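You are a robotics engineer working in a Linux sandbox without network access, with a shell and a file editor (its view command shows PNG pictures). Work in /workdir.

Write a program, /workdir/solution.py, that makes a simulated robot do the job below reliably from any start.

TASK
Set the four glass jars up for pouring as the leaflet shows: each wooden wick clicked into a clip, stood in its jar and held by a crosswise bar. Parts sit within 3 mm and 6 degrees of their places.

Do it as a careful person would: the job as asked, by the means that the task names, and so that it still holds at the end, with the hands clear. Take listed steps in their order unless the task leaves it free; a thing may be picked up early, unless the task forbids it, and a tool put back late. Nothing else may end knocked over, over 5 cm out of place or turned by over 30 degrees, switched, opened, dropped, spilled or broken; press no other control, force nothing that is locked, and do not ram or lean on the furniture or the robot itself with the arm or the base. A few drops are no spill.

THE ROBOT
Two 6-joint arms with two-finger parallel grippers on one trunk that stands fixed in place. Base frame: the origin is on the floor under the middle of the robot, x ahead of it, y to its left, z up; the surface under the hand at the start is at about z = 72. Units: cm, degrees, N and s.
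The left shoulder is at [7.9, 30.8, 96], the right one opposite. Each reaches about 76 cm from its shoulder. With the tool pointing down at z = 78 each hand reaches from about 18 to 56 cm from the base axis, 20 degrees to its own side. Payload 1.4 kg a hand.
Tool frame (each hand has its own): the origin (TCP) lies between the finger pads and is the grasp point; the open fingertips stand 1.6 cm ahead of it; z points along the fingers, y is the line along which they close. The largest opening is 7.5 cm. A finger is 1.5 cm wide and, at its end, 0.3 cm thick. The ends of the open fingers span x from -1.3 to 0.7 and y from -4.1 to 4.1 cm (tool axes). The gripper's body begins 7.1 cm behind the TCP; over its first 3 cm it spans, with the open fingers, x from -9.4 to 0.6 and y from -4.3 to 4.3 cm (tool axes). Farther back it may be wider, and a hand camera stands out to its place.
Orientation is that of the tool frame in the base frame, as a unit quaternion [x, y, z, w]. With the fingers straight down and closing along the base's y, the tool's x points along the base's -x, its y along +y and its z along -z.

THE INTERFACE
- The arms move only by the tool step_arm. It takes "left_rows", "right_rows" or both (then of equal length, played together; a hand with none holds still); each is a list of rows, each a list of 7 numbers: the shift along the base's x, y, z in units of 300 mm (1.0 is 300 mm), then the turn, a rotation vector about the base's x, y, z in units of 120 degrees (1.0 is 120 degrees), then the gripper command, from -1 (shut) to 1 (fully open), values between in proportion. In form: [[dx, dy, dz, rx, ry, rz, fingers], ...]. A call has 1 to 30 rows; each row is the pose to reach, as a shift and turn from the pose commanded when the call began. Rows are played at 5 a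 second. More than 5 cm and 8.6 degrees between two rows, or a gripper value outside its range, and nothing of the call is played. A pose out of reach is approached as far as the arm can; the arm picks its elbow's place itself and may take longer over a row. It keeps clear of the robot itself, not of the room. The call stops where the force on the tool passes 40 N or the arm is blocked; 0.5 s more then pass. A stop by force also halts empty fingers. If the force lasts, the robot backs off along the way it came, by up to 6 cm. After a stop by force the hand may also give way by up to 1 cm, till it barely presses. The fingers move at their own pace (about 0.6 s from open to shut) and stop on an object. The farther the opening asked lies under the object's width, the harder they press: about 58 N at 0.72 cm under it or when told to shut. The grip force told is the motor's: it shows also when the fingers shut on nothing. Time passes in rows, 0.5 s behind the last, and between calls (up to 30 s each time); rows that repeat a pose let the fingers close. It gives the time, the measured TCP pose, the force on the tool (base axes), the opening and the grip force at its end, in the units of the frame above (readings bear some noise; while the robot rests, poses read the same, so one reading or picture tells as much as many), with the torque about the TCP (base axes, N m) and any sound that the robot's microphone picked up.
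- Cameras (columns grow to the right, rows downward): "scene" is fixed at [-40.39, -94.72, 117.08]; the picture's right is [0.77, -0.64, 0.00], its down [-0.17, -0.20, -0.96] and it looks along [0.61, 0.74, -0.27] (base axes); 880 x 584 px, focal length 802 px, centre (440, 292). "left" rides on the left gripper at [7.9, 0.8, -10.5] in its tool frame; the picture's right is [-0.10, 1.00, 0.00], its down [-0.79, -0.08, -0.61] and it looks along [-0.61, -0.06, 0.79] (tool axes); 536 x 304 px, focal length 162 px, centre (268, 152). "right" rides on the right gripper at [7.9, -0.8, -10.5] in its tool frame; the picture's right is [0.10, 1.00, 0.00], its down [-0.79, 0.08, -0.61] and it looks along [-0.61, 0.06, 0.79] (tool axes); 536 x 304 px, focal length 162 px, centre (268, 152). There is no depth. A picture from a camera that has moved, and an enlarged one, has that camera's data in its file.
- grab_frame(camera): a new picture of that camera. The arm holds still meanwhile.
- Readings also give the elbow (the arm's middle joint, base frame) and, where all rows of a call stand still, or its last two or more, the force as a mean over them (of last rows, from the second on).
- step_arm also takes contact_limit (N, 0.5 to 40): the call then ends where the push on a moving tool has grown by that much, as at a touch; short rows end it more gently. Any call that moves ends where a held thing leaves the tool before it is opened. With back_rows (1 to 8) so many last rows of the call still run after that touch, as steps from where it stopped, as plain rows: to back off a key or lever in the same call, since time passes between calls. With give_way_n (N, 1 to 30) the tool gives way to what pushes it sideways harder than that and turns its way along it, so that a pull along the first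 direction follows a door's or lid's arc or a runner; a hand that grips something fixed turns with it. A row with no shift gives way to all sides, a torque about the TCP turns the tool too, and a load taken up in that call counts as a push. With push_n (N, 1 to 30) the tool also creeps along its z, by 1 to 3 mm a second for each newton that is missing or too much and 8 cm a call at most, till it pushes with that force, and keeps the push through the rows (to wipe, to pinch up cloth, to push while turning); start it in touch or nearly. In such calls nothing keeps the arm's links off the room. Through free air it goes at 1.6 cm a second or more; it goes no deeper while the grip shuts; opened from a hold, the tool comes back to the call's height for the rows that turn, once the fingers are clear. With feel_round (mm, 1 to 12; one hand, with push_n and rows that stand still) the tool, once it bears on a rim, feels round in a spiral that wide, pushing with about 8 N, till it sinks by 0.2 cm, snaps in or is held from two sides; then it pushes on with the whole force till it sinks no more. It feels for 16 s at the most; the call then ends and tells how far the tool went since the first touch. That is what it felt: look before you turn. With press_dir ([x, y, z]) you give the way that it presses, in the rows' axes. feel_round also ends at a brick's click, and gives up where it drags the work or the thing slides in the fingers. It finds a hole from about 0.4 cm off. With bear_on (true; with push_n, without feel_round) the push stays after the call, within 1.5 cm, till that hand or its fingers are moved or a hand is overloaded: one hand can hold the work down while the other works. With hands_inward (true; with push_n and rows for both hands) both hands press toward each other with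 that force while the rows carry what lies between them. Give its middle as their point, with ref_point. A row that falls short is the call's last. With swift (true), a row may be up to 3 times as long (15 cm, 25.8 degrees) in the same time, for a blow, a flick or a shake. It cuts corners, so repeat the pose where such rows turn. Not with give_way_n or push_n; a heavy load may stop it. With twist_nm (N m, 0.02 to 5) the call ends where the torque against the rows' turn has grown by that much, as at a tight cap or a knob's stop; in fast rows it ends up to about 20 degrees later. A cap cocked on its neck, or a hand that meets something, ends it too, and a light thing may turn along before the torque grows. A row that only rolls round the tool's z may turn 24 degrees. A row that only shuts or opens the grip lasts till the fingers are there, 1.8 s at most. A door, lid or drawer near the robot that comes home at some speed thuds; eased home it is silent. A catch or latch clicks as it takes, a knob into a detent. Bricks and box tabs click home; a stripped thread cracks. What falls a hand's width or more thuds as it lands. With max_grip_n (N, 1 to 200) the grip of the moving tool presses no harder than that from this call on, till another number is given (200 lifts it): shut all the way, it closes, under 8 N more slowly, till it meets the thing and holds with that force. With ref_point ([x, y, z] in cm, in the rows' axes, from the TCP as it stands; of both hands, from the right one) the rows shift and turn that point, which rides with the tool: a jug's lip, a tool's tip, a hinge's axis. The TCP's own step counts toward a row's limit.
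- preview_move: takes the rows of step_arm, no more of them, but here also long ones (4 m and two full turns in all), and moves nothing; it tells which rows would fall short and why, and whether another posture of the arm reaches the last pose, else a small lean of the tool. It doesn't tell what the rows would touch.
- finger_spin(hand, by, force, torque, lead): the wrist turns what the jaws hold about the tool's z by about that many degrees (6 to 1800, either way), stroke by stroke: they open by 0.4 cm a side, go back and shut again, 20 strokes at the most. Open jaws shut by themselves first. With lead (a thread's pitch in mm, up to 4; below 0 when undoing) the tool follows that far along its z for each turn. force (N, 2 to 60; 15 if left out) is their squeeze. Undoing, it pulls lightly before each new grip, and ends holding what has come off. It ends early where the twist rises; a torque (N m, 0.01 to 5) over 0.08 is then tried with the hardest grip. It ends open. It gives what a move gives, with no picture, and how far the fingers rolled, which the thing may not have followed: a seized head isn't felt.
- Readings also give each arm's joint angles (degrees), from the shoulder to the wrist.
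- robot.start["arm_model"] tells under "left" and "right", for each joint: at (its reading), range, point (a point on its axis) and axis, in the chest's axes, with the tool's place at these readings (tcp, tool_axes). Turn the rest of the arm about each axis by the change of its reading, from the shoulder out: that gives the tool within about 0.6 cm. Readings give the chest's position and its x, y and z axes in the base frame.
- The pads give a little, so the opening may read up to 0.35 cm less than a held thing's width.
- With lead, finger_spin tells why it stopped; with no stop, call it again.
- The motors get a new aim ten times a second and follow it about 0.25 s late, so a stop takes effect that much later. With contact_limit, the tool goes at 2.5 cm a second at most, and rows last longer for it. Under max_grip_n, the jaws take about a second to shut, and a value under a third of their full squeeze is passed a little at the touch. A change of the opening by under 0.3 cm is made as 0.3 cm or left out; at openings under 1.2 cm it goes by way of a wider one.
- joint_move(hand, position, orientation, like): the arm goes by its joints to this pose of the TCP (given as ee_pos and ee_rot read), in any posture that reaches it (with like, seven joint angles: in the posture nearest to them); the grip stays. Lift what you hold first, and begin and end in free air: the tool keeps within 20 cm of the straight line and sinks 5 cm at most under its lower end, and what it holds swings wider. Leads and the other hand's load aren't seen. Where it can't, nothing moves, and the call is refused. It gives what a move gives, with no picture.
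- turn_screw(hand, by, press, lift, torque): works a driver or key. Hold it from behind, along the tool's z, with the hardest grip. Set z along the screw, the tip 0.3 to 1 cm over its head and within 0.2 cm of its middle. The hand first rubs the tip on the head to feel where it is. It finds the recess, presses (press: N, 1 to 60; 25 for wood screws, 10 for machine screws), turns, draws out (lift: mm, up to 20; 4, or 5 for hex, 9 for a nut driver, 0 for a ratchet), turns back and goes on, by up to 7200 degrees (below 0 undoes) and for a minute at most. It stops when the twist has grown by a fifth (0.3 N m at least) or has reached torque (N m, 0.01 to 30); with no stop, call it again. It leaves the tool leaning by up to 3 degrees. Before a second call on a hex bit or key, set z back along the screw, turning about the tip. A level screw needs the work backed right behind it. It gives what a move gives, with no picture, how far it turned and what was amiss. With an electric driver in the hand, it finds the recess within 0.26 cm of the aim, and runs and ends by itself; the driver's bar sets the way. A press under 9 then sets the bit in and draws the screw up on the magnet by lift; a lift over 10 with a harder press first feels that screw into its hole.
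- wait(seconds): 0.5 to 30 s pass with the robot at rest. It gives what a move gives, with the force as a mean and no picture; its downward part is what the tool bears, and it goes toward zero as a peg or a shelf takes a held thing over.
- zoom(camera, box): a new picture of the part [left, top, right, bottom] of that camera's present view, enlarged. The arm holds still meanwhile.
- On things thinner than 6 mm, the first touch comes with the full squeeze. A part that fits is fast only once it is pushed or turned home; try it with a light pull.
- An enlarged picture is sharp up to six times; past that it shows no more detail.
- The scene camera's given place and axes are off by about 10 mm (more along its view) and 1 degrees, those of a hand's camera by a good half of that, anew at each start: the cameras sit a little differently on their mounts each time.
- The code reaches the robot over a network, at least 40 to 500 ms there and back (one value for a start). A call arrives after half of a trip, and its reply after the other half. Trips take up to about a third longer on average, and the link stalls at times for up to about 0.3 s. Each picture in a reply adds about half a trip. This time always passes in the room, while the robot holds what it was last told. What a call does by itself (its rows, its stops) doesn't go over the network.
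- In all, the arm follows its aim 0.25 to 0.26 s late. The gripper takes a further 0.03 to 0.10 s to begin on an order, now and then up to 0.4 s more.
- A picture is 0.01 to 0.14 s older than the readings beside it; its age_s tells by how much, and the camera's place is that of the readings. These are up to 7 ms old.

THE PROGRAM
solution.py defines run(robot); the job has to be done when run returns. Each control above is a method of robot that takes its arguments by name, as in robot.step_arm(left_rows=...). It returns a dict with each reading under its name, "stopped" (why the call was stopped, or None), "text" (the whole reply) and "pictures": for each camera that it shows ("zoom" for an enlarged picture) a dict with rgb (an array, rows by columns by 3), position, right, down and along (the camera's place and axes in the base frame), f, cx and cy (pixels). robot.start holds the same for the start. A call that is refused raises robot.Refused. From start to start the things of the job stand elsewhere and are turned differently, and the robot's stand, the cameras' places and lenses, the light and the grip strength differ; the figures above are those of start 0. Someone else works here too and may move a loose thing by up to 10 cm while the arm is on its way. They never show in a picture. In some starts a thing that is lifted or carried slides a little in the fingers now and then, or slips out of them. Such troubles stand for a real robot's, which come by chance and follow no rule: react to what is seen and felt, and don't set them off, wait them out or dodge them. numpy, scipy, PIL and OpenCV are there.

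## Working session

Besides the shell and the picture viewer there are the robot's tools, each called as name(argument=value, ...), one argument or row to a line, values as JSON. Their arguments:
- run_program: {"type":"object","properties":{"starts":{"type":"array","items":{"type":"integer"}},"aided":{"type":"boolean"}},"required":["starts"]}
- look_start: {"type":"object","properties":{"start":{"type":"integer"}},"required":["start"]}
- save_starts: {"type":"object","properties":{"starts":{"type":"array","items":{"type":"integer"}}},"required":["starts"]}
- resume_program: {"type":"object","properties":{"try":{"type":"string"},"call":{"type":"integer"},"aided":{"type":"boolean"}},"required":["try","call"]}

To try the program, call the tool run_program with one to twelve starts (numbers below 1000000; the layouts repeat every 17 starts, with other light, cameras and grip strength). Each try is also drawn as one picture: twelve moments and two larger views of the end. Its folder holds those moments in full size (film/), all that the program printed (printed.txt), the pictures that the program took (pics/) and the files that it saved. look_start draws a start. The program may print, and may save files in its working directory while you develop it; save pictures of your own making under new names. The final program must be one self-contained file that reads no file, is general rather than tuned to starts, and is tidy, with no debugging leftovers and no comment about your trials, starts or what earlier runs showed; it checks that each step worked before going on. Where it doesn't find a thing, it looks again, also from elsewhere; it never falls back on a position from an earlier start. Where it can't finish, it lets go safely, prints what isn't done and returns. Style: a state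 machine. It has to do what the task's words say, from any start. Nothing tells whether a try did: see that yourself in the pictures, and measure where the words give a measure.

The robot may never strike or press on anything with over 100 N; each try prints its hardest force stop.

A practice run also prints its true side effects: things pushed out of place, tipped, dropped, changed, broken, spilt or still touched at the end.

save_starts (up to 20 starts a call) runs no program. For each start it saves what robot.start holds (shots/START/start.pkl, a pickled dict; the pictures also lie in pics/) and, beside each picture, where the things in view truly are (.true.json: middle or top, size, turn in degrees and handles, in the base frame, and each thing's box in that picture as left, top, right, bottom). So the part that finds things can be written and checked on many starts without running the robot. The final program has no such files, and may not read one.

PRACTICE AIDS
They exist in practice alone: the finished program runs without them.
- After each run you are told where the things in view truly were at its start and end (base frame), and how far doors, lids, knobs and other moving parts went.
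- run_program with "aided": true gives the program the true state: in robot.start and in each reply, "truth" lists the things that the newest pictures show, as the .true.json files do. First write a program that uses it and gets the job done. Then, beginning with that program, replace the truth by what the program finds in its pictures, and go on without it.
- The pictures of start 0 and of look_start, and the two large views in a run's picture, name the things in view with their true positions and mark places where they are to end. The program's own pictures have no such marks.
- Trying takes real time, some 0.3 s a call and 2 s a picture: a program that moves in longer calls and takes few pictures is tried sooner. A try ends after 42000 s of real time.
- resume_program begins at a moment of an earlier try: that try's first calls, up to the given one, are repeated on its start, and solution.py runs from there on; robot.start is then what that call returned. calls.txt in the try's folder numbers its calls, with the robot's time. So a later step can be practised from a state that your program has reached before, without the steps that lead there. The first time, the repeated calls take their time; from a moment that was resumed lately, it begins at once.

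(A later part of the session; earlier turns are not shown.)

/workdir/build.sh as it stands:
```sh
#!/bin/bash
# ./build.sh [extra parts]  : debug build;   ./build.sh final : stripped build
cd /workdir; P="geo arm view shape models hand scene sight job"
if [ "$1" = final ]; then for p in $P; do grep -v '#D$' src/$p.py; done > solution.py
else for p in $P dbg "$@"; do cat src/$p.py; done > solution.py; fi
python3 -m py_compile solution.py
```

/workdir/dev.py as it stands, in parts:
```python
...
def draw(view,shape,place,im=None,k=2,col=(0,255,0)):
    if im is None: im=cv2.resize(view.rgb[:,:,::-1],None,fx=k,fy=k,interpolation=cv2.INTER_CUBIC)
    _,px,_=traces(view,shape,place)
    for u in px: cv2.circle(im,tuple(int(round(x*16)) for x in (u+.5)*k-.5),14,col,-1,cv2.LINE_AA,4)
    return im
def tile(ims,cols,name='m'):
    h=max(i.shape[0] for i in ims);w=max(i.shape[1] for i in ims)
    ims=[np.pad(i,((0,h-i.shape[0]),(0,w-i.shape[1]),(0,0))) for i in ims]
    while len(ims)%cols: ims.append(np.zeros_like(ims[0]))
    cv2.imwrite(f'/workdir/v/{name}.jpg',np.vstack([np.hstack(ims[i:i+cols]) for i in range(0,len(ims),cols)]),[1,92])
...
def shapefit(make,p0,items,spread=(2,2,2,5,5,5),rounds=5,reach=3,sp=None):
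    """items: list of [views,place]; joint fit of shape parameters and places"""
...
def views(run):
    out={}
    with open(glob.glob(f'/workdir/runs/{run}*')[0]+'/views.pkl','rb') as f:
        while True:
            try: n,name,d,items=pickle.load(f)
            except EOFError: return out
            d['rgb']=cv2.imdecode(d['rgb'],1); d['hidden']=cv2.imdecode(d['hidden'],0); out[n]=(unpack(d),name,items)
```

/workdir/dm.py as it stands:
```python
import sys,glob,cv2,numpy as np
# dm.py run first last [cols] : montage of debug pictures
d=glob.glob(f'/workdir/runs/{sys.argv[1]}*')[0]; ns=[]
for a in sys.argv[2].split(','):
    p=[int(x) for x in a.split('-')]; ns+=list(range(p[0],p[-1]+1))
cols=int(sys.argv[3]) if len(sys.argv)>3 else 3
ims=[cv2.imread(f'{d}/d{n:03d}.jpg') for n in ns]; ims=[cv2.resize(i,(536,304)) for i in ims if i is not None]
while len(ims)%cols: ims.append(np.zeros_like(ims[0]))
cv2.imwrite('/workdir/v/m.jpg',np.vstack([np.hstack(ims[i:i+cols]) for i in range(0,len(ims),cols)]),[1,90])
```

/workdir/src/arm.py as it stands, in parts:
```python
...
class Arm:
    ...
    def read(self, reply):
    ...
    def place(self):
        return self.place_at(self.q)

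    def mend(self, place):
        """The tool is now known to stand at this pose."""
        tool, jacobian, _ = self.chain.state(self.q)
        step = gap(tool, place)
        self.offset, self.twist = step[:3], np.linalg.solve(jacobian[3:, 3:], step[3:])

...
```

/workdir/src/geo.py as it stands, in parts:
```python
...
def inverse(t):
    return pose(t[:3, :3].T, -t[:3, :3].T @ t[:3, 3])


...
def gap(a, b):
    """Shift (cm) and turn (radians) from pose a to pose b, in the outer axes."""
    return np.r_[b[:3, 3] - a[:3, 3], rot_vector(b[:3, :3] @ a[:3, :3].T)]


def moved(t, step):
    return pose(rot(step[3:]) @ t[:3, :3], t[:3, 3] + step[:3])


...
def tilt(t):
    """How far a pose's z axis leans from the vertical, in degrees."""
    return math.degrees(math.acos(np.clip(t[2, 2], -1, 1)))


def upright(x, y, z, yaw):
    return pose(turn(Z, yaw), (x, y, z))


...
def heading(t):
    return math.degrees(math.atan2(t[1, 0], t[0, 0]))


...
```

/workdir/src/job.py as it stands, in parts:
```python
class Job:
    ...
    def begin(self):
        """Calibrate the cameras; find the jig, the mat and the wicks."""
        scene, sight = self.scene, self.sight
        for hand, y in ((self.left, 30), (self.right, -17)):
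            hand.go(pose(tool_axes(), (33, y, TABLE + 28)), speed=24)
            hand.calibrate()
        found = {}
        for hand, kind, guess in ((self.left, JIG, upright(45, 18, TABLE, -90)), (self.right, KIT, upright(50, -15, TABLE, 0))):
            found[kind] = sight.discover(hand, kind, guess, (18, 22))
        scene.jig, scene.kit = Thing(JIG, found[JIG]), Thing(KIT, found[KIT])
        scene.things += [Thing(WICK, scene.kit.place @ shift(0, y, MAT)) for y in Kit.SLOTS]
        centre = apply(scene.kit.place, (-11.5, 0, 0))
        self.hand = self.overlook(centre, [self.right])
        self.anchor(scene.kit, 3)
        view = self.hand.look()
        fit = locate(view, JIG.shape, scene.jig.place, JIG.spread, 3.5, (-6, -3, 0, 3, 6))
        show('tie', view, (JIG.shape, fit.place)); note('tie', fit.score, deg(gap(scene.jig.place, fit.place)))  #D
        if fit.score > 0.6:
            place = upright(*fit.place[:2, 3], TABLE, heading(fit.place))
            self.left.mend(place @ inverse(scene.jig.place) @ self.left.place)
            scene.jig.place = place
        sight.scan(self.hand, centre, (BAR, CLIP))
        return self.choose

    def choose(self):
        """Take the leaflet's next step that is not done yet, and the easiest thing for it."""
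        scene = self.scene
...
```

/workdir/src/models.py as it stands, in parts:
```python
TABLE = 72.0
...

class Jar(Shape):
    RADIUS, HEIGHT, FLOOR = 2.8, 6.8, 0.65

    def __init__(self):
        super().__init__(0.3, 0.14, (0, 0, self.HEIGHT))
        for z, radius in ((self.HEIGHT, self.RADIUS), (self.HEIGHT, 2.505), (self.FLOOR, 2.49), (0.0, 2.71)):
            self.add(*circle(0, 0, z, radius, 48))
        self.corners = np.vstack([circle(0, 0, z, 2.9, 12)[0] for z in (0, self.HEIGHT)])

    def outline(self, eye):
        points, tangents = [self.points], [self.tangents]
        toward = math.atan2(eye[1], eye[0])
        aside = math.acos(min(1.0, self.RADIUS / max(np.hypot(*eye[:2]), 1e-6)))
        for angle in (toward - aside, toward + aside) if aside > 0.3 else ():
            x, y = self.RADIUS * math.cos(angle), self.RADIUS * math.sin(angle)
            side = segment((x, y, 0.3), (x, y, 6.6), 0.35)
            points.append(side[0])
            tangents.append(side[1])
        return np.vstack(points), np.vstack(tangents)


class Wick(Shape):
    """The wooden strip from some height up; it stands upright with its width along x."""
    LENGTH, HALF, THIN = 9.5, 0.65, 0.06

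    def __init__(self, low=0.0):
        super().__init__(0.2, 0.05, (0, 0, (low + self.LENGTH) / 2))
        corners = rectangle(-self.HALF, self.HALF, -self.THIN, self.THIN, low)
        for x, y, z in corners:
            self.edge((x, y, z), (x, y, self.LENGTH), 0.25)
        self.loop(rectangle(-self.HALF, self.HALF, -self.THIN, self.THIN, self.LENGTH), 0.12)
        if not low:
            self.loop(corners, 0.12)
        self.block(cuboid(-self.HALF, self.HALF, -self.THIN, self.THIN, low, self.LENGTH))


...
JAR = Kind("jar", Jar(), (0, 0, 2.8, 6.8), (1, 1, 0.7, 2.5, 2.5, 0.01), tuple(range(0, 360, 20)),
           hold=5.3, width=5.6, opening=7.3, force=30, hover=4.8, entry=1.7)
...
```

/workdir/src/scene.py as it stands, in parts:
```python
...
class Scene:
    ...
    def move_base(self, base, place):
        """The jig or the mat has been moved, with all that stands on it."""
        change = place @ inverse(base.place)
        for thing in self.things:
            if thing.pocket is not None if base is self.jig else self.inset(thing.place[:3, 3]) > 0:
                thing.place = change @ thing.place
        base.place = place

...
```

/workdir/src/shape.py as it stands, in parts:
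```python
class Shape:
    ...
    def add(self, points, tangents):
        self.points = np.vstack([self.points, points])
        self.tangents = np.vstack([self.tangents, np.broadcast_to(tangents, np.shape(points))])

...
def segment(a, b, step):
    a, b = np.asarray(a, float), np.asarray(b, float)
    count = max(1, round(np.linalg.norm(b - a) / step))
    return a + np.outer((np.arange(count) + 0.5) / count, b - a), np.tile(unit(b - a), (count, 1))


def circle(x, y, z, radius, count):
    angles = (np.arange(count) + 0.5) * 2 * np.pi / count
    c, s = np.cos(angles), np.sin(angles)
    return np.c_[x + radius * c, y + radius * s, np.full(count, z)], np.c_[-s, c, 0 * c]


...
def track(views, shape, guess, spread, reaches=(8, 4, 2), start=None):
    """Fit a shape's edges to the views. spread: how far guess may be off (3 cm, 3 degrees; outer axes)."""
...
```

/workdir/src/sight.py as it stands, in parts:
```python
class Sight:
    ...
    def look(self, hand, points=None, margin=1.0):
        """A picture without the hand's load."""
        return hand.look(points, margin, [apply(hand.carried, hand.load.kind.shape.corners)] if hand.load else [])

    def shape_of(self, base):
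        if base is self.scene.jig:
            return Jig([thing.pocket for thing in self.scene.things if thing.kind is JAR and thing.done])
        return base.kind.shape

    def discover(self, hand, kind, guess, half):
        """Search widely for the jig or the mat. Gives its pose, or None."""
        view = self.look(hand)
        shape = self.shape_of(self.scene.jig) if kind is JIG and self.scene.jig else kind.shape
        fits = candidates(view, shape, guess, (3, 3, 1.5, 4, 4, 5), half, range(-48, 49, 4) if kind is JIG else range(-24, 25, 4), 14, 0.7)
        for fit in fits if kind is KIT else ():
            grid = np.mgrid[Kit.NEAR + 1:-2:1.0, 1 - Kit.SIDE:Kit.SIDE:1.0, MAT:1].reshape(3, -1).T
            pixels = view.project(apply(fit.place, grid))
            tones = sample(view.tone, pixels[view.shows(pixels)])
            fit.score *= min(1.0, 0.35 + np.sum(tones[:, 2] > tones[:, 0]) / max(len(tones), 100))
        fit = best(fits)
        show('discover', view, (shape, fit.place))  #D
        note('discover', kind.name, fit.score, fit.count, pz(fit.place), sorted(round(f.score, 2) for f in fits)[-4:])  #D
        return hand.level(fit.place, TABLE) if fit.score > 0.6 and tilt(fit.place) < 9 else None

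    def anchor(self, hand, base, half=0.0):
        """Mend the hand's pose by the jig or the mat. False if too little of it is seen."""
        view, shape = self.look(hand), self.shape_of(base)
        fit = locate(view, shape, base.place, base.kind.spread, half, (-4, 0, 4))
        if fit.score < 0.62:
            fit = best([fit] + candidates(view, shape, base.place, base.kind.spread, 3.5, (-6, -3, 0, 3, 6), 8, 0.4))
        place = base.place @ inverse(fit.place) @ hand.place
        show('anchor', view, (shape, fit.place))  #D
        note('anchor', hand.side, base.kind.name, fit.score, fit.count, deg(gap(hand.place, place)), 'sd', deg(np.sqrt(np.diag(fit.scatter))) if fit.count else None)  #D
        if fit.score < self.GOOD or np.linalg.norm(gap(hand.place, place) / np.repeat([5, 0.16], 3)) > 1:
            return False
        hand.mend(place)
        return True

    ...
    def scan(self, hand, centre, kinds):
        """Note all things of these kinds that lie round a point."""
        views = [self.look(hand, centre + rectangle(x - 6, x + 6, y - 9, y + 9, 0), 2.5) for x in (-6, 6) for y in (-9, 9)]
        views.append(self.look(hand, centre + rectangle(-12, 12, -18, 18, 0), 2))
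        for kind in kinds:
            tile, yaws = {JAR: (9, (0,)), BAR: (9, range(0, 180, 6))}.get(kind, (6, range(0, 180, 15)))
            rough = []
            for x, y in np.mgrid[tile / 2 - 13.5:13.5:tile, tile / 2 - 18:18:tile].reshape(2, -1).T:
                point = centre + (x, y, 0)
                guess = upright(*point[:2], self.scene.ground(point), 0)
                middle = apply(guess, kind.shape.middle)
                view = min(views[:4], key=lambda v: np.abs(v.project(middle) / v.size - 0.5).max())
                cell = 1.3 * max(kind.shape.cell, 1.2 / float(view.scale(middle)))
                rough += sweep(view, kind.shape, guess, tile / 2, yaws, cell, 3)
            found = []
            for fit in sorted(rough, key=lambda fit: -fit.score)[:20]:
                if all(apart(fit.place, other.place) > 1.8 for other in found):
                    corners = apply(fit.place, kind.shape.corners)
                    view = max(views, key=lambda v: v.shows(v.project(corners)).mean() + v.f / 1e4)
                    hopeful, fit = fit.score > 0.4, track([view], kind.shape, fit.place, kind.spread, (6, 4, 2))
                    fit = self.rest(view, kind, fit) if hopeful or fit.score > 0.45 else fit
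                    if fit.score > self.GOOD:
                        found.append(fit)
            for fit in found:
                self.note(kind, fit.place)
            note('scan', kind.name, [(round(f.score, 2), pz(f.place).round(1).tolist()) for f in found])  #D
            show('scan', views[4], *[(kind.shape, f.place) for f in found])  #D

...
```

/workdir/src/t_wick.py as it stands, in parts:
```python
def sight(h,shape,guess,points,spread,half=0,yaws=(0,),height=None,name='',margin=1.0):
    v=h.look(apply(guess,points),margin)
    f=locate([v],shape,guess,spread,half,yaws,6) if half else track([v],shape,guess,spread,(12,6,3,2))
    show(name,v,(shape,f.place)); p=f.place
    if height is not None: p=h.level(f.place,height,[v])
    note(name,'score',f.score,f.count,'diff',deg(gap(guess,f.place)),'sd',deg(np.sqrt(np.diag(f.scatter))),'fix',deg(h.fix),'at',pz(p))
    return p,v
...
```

```bash
cd /workdir && cat runs/017_start0/dbg.txt | cut -c1-330; python3 dm.py 017 1-12 3
```

```text
[0 c0] == begin 0
[0 c1]   miss [ 0.06 -0.65 -0.05 -0.47  0.05 -0.57] [ 1. -1. -1.  1. -1.  1.] [0.17 0.03 0.27] [-0.1  0.8 -0.3]
[0 c4] calibrate left 0.76 [ 0.28 -0.76 -0.32 -0.19 -0.43 -0.08]
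[0 c5]   miss [-0.03 -0.68  0.91 -0.76 -0.38 -0.59] [ 1.  1. -1.  1.  1.  1.] [-0.1   0.02 -0.05] [ 0.4 -1.3 -1.3]
[0 c8] calibrate right 0.84 [ 1.33  0.05 -0.83  0.34 -0.23  0.08]
[1 c9] discover jig 0.8 362 [ 43.42  12.92  71.68  -0.     0.86 -96.69] [np.float64(0.51), np.float64(0.63), np.float64(0.63), np.float64(0.8)]
[2 c10] discover mat 0.76 249 [ 47.38 -19.88  71.14  -0.72   2.51   1.9 ] [np.float64(0.41), np.float64(0.44), np.float64(0.58), np.float64(0.76)]
[2 c10] travel right [ 35.58 -18.95  95.33   0.     0.     0.  ] height 95.33 q [18. 22. 86. 75. 90. 18.]
[2 c11]   miss [-0.03  0.1   0.38  0.33  0.1   0.21] [-1.  1.  1. -1.  1. -1.] [-0.28 -0.12 -0.15] [ 0.5 -0.3 -2.1]
[3 c12] anchor right mat 0.75 238 [-0.19 -0.15 -0.21 -0.09 -0.46  0.02] sd [0.04 0.08 0.16 1.13 1.16 0.33]
[4 c13] tie 0.87 [-1.04  0.07  0.08  0.42  0.69  3.6 ]
[4 c18] scan bar [(np.float64(0.79), [35.4, -30.3, 72.7, -0.9, 1.1, 37.1]), (np.float64(0.79), [26.8, -7.4, 72.2, -0.5, 0.6, 91.2]), (np.float64(0.82), [34.4, -22.7, 72.9, -1.2, 0.9, 2.0]), (np.float64(0.74), [34.2, -17.0, 72.8, 9.0, -2.6, 1.5])]
[5 c18] scan clip [(np.float64(0.79), [42.4, -11.6, 72.8, 0.1, 0.0, 2.0]), (np.float64(0.72), [42.9, -27.8, 72.8, 0.0, 0.0, 2.3]), (np.float64(0.77), [42.7, -22.4, 72.8, 0.1, 0.0, 1.4]), (np.float64(0.75), [42.5, -17.0, 72.8, 0.1, 0.0, 2.1])]
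[6 c18] == choose 8.2
[6 c18] == search 8.2
[6 c18] travel right [ 28.  -32.4  98.    0.    0.    0. ] height 94.96 q [ -5.   2. 104.  78.  89.  -5.]
[6 c19]   miss [ 0.25 -0.73 -0.27 -0.49  0.32  0.61] [-1. -1.  1.  1. -1. -1.] [0.29 0.02 0.31] [-0.4  0.8  1.2]
[6 c19] travel left [37.8  41.41 96.11  0.   -9.95  0.  ] height 96.11 q [-18.  20.  84.  67.  87. -22.]
[6 c20]   miss [-0.12 -0.13  0.42  0.43  0.37  0.64] [-1.  1. -1. -1. -1. -1.] [-0.41  0.01 -0.1 ] [-1.3 -1.5 -0.9]
[7 c21] anchor left jig 0.79 374 [-0.47  0.26  0.05 -0.08  0.16  0.02] sd [0.13 0.21 0.23 0.53 0.98 0.31]
[7 c26] scan jar [(np.float64(0.55), [34.3, 48.3, 72.1, 1.4, -1.0, -0.0]), (np.float64(0.78), [34.5, 39.0, 72.4, 0.3, 0.3, 0.0]), (np.float64(0.64), [43.7, 39.3, 72.5, 0.2, 0.2, 0.0]), (np.float64(0.65), [43.4, 48.5, 72.5, -0.0, 0.2, -0.0])]
[8 c26] == choose 16.3
[8 c26] chosen 3 left jar 1.56 [43.74 39.33 72.48  0.21  0.19  0.  ] lean 20.0
[8 c26] == fetch 16.3
[8 c26] travel left [43.76 39.31 82.58 17.17 -9.62 59.9 ] height 82.58 q [-12.  34.  96.  37. 105.  43.]
[8 c27]   miss [-0.24 -0.42  0.32  0.21 -0.66 -0.84] [ 1.  1.  1. -1.  1.  1.] [-0.23 -0.02  0.13] [0.9 0.7 0.1]
[9 c28] find jar 0.61 228 [-0.11 -0.37 -0.03 -0.33 -0.49  0.  ] at [43.63 38.96 72.44 -0.11 -0.29  0.  ]
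[9 c29]   miss [ 0.03 -0.1  -0.35  0.18  0.03  0.11] [ 1.  1.  1. -1.  1.  1.] [0.2  0.02 0.2 ] [ 3.8  0.6 -0.5]
[10 c30] find jar 0.52 228 [-0.02  0.05  0.05  0.64 -0.38 -0.  ] at [43.56 39.03 72.45  0.64 -0.38 -0.  ]
[10 c30] TROUBLE a jar is not where it was
[10 c30] == recover 24.5
[10 c30] == finish 24.5[ WARN:0@0.024] global loadsave.cpp:275 findDecoder imread_('/workdir/runs/017_start0/d011.jpg'): can't open/read file: check file path/integrity
[ WARN:0@0.024] global loadsave.cpp:275 findDecoder imread_('/workdir/runs/017_start0/d012.jpg'): can't open/read file: check file path/integrity
```

View /workdir/v/m.jpg

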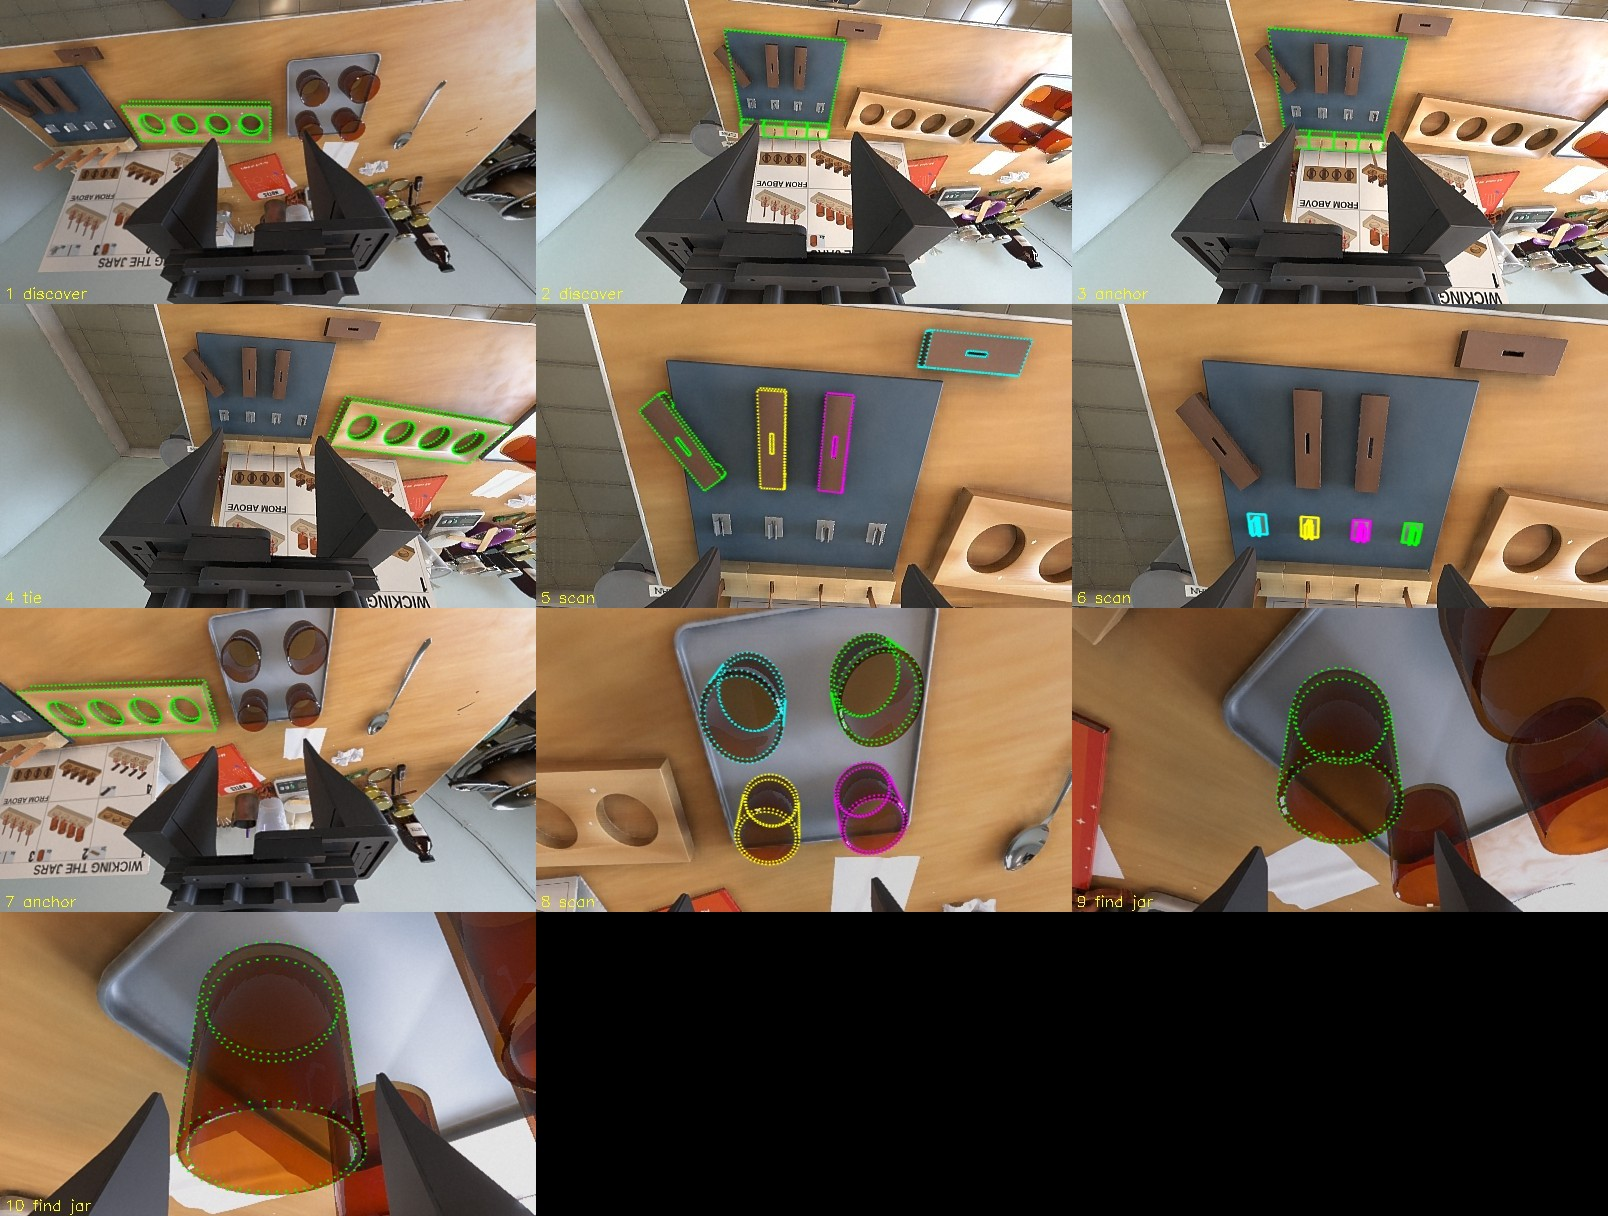

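```bash
cd /workdir && cat > /tmp/c.py <<'E'
import sys; sys.path.insert(0,'/workdir')
from dev import *
V=views('017'); ims=[]
for n in (9,10):
    v,_,it=V[n]; im=cv2.resize(np.clip(v.rgb[:,:,::-1]*1.8,0,255).astype(np.uint8),None,fx=3,fy=3,interpolation=cv2.INTER_CUBIC)
    ims.append(im[:,350:1250].copy()); ims.append(draw(v,JAR.shape,it[0][1],im,3)[:,350:1250])
tile(ims,2)
E
python3 /tmp/c.py
```

```text
(no output)
```

View /workdir/v/m.jpg

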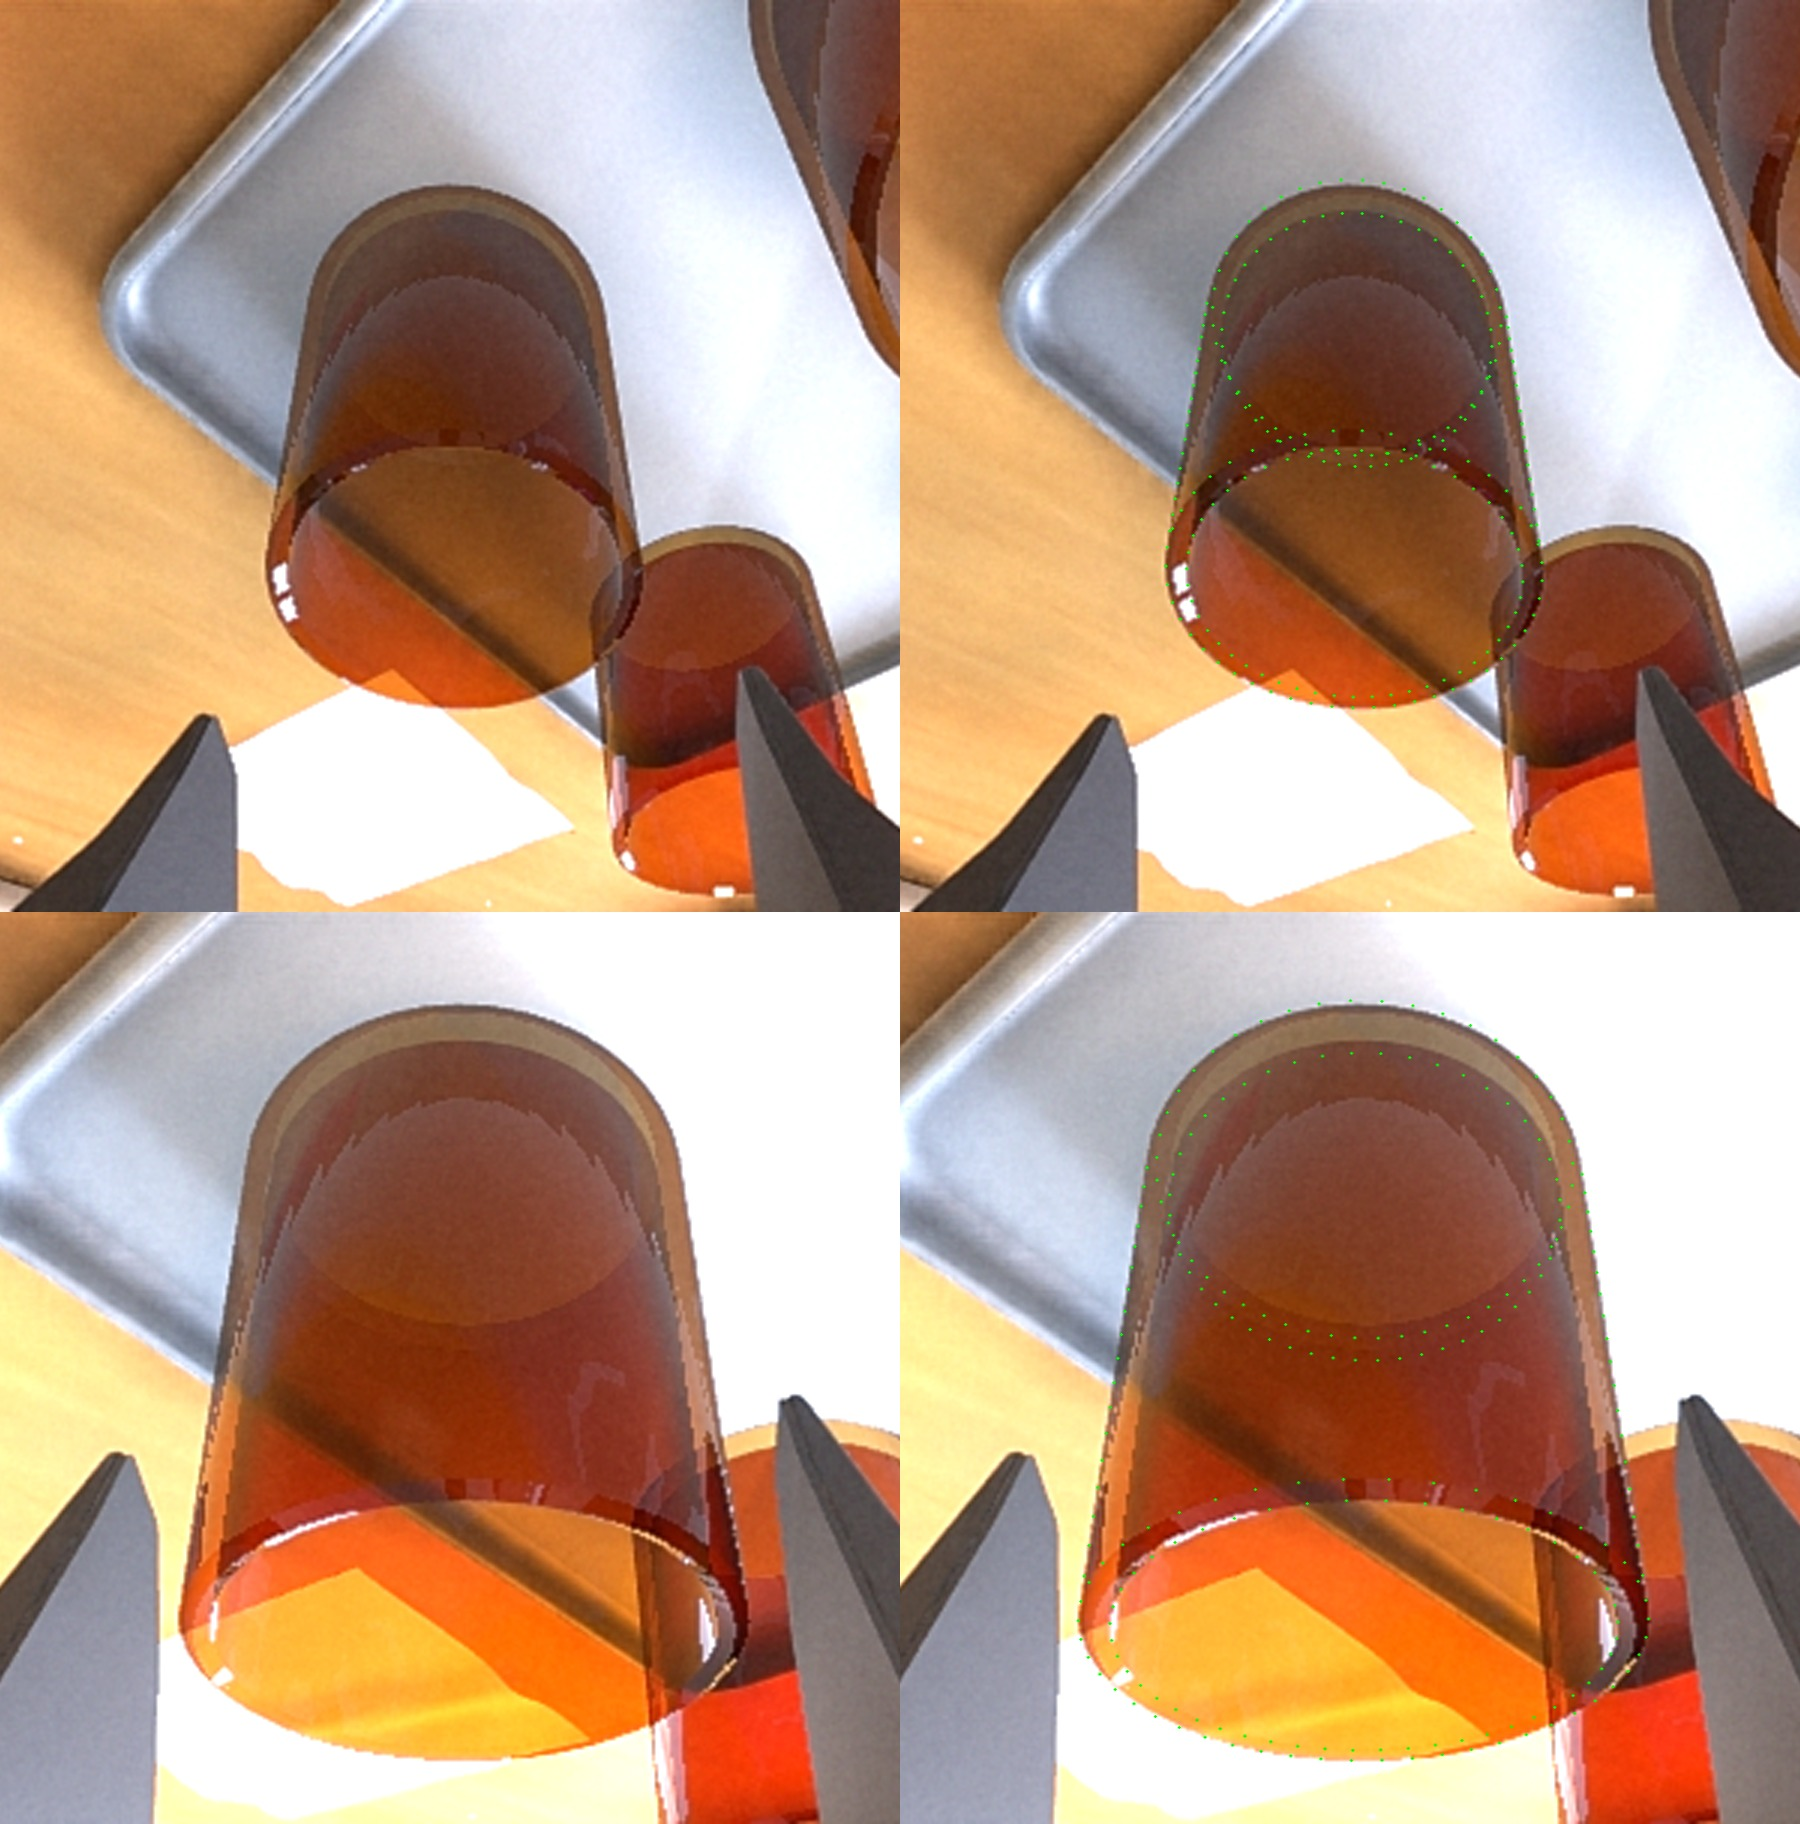

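```bash
cd /workdir && cat > /tmp/c.py <<'E'
import sys; sys.path.insert(0,'/workdir')
from dev import *
V=views('017')
class J2(Shape):
    def __init__(s,p):
        super().__init__(0.3,0.14,(0,0,6.8)); s.side=[]
        for z,r,sd in ((6.8,2.8,-1),(6.8,p[0],1),(p[1],p[2],1),(p[3],p[4],1)):
            s.add(*circle(0,0,z,r,48)); s.side+=[sd]*48
        s.side=np.array(s.side)
    def outline(s,eye):
        k=np.sum((eye-s.points)[:,:2]*s.points[:,:2],1)*s.side>-4
        return s.points[k],s.tangents[k]
items=[]
for n in (9,10):
    v,_,it=V[n]; items.append([[v],it[0][1]])
v,_,it=V[8]
for a,p in it: items.append([[v],p])
for p0 in ((2.5,.5,2.5,0.05,2.72),(2.5,.55,2.5,0.1,2.78)):
    p=shapefit(J2,np.array(p0),items,spread=(1,1,1,2,2,.01),reach=4,sp=1)
    print([pz for pz in [np.r_[i[1][:3,3],tilt(i[1])].round(2).tolist() for i in items]])
    print([round(track(i[0],J2(p),i[1],(1,1,1,2,2,.01)).score,2) for i in items])
E
python3 /tmp/c.py
```

```text
rms 0.34 p [2.494, 0.432, 2.501, 0.257, 2.818]
[[43.7, 39.05, 72.42, 1.27], [43.56, 39.03, 72.45, 0.88], [34.32, 48.32, 72.14, 2.99], [34.59, 38.98, 72.34, 0.36], [43.86, 39.3, 72.38, 0.68], [43.53, 48.56, 72.46, 0.83]]
[np.float64(0.81), np.float64(0.8), np.float64(0.69), np.float64(0.84), np.float64(0.82), np.float64(0.83)]
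rms 0.35 p [2.495, 0.429, 2.502, 0.253, 2.82]
[[43.71, 39.05, 72.42, 1.29], [43.56, 39.03, 72.45, 0.94], [34.33, 48.32, 72.1, 2.99], [34.6, 38.97, 72.34, 0.37], [43.87, 39.3, 72.37, 0.7], [43.54, 48.56, 72.44, 0.86]]
[np.float64(0.81), np.float64(0.81), np.float64(0.69), np.float64(0.84), np.float64(0.82), np.float64(0.82)]
```

```bash
cd /workdir && python3 - <<'E'
s=open('src/models.py').read()
a=s.index('class Jar(Shape):'); b=s.index('class Wick(Shape):')
s=s[:a]+'''class Jar(Shape):
    """A glass: only its outline, the near half of its mouth and of its floor show well."""
    RADIUS, HEIGHT, FLOOR = 2.8, 6.8, 0.45

    def __init__(self):
        super().__init__(0.3, 0.14, (0, 0, self.HEIGHT))
        for z, radius in ((self.HEIGHT, self.RADIUS), (self.HEIGHT, 2.5), (self.FLOOR, 2.5), (0.25, self.RADIUS)):
            self.add(*circle(0, 0, z, radius, 48))
        self.halves = np.repeat([-1, 1, 1, 1], 48)
        self.corners = np.vstack([circle(0, 0, z, 2.9, 12)[0] for z in (0, self.HEIGHT)])

    def outline(self, eye):
        seen = np.sum((eye - self.points)[:, :2] * self.points[:, :2], 1) * self.halves > -4
        parts = [(self.points[seen], self.tangents[seen])]
        toward = math.atan2(eye[1], eye[0])
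        aside = math.acos(min(1.0, self.RADIUS / max(np.hypot(*eye[:2]), 1e-6)))
        for angle in (toward - aside, toward + aside) if aside > 0.3 else ():
            x, y = self.RADIUS * math.cos(angle), self.RADIUS * math.sin(angle)
            parts.append(segment((x, y, 0.3), (x, y, 6.6), 0.35))
        return np.vstack([p[0] for p in parts]), np.vstack([p[1] for p in parts])


'''+s[b:]
open('src/models.py','w').write(s)
s=open('src/sight.py').read()
s=s.replace('''        view, shape = self.look(hand), self.shape_of(base)
''','''        view, shape = self.look(hand, base.corners, 1.5), self.shape_of(base)
''')
s=s.replace("sorted(round(f.score, 2) for f in fits)[-4:]","np.sort([f.score for f in fits])[-4:]").replace("(round(f.score, 2), pz","(round(float(f.score), 2), pz")
open('src/sight.py','w').write(s)
s=open('src/job.py').read()
s=s.replace('''            place = upright(*fit.place[:2, 3], TABLE, heading(fit.place))
            self.left.mend(place @ inverse(scene.jig.place) @ self.left.place)
            scene.jig.place = place
''','''            place = upright(*fit.place[:2, 3], TABLE, heading(fit.place))
            between = moved(place, gap(place, scene.jig.place) / 2)
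            change = between @ inverse(place)
            self.left.mend(between @ inverse(scene.jig.place) @ self.left.place)
            self.right.mend(change @ self.right.place)
            scene.jig.place = between
            scene.move_base(scene.kit, change @ scene.kit.place)
''')
open('src/job.py','w').write(s)
E
./build.sh
```

```text
(no output)
```

run_program(
  starts=[0],
)

```text
start 0: the program ran to its end; ended at 206 s after 174 calls; force stops 0; side effects: wood wick0 is still touched; picture: runs/018_start0/film.png
truly, at the start (base frame, cm): pouring jig middle [44.3, 13.1, 73.4], turned -95.0 degrees; glass jar middle [36.9, 48.6, 75.8], turned -90.0 degrees; wick clip middle [43.0, -11.4, 73.4], turned 0.0 degrees; centring bar middle [27.7, -6.7, 72.8], turned 89.0 degrees; glass jar middle [36.9, 39.4, 75.8], turned -90.0 degrees; wick clip middle [43.0, -16.8, 73.4], turned 0.0 degrees; centring bar middle [34.7, -16.8, 73.6], turned 0.0 degrees; glass jar middle [46.1, 39.4, 75.8], turned -90.0 degrees; wick clip middle [43.0, -22.2, 73.4], turned 0.0 degrees; centring bar middle [34.7, -22.2, 73.6], turned 0.0 degrees; glass jar middle [46.1, 48.6, 75.8], turned -90.0 degrees; wick clip middle [43.0, -27.6, 73.4], turned 0.0 degrees; centring bar middle [35.4, -29.8, 73.6], turned 36.0 degrees; wooden wick middle [49.0, -11.3, 77.5], turned 0.0 degrees; wooden wick middle [49.0, -16.9, 77.5], turned 0.0 degrees; wooden wick middle [49.0, -22.1, 77.5], turned 0.0 degrees
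truly, at the end (base frame, cm): pouring jig middle [44.3, 13.1, 73.4], turned -95.0 degrees; glass jar middle [44.7, 17.1, 76.4], turned -175.0 degrees; wick clip middle [42.9, -11.3, 73.4], turned -1.0 degrees; centring bar middle [27.7, -6.7, 72.8], turned 89.0 degrees; glass jar middle [45.3, 25.3, 76.4], turned -155.0 degrees; wick clip middle [43.0, -16.8, 73.4], turned 0.0 degrees; centring bar middle [34.7, -16.8, 73.6], turned 0.0 degrees; glass jar middle [43.2, 0.9, 76.4], turned -135.0 degrees; wick clip middle [43.0, -22.2, 73.4], turned 0.0 degrees; centring bar middle [34.7, -22.2, 73.6], turned 0.0 degrees; glass jar middle [43.9, 9.1, 76.4], turned -135.0 degrees; wick clip middle [43.0, -27.6, 73.4], turned 0.0 degrees; centring bar middle [35.4, -29.8, 73.6], turned 36.0 degrees; wooden wick middle [43.3, -11.2, 80.5], turned 0.0 degrees; wooden wick middle [49.0, -16.9, 77.5], turned 0.0 degrees; wooden wick middle [49.0, -22.1, 77.5], turned 0.0 degrees
the wick did not click
finished
```

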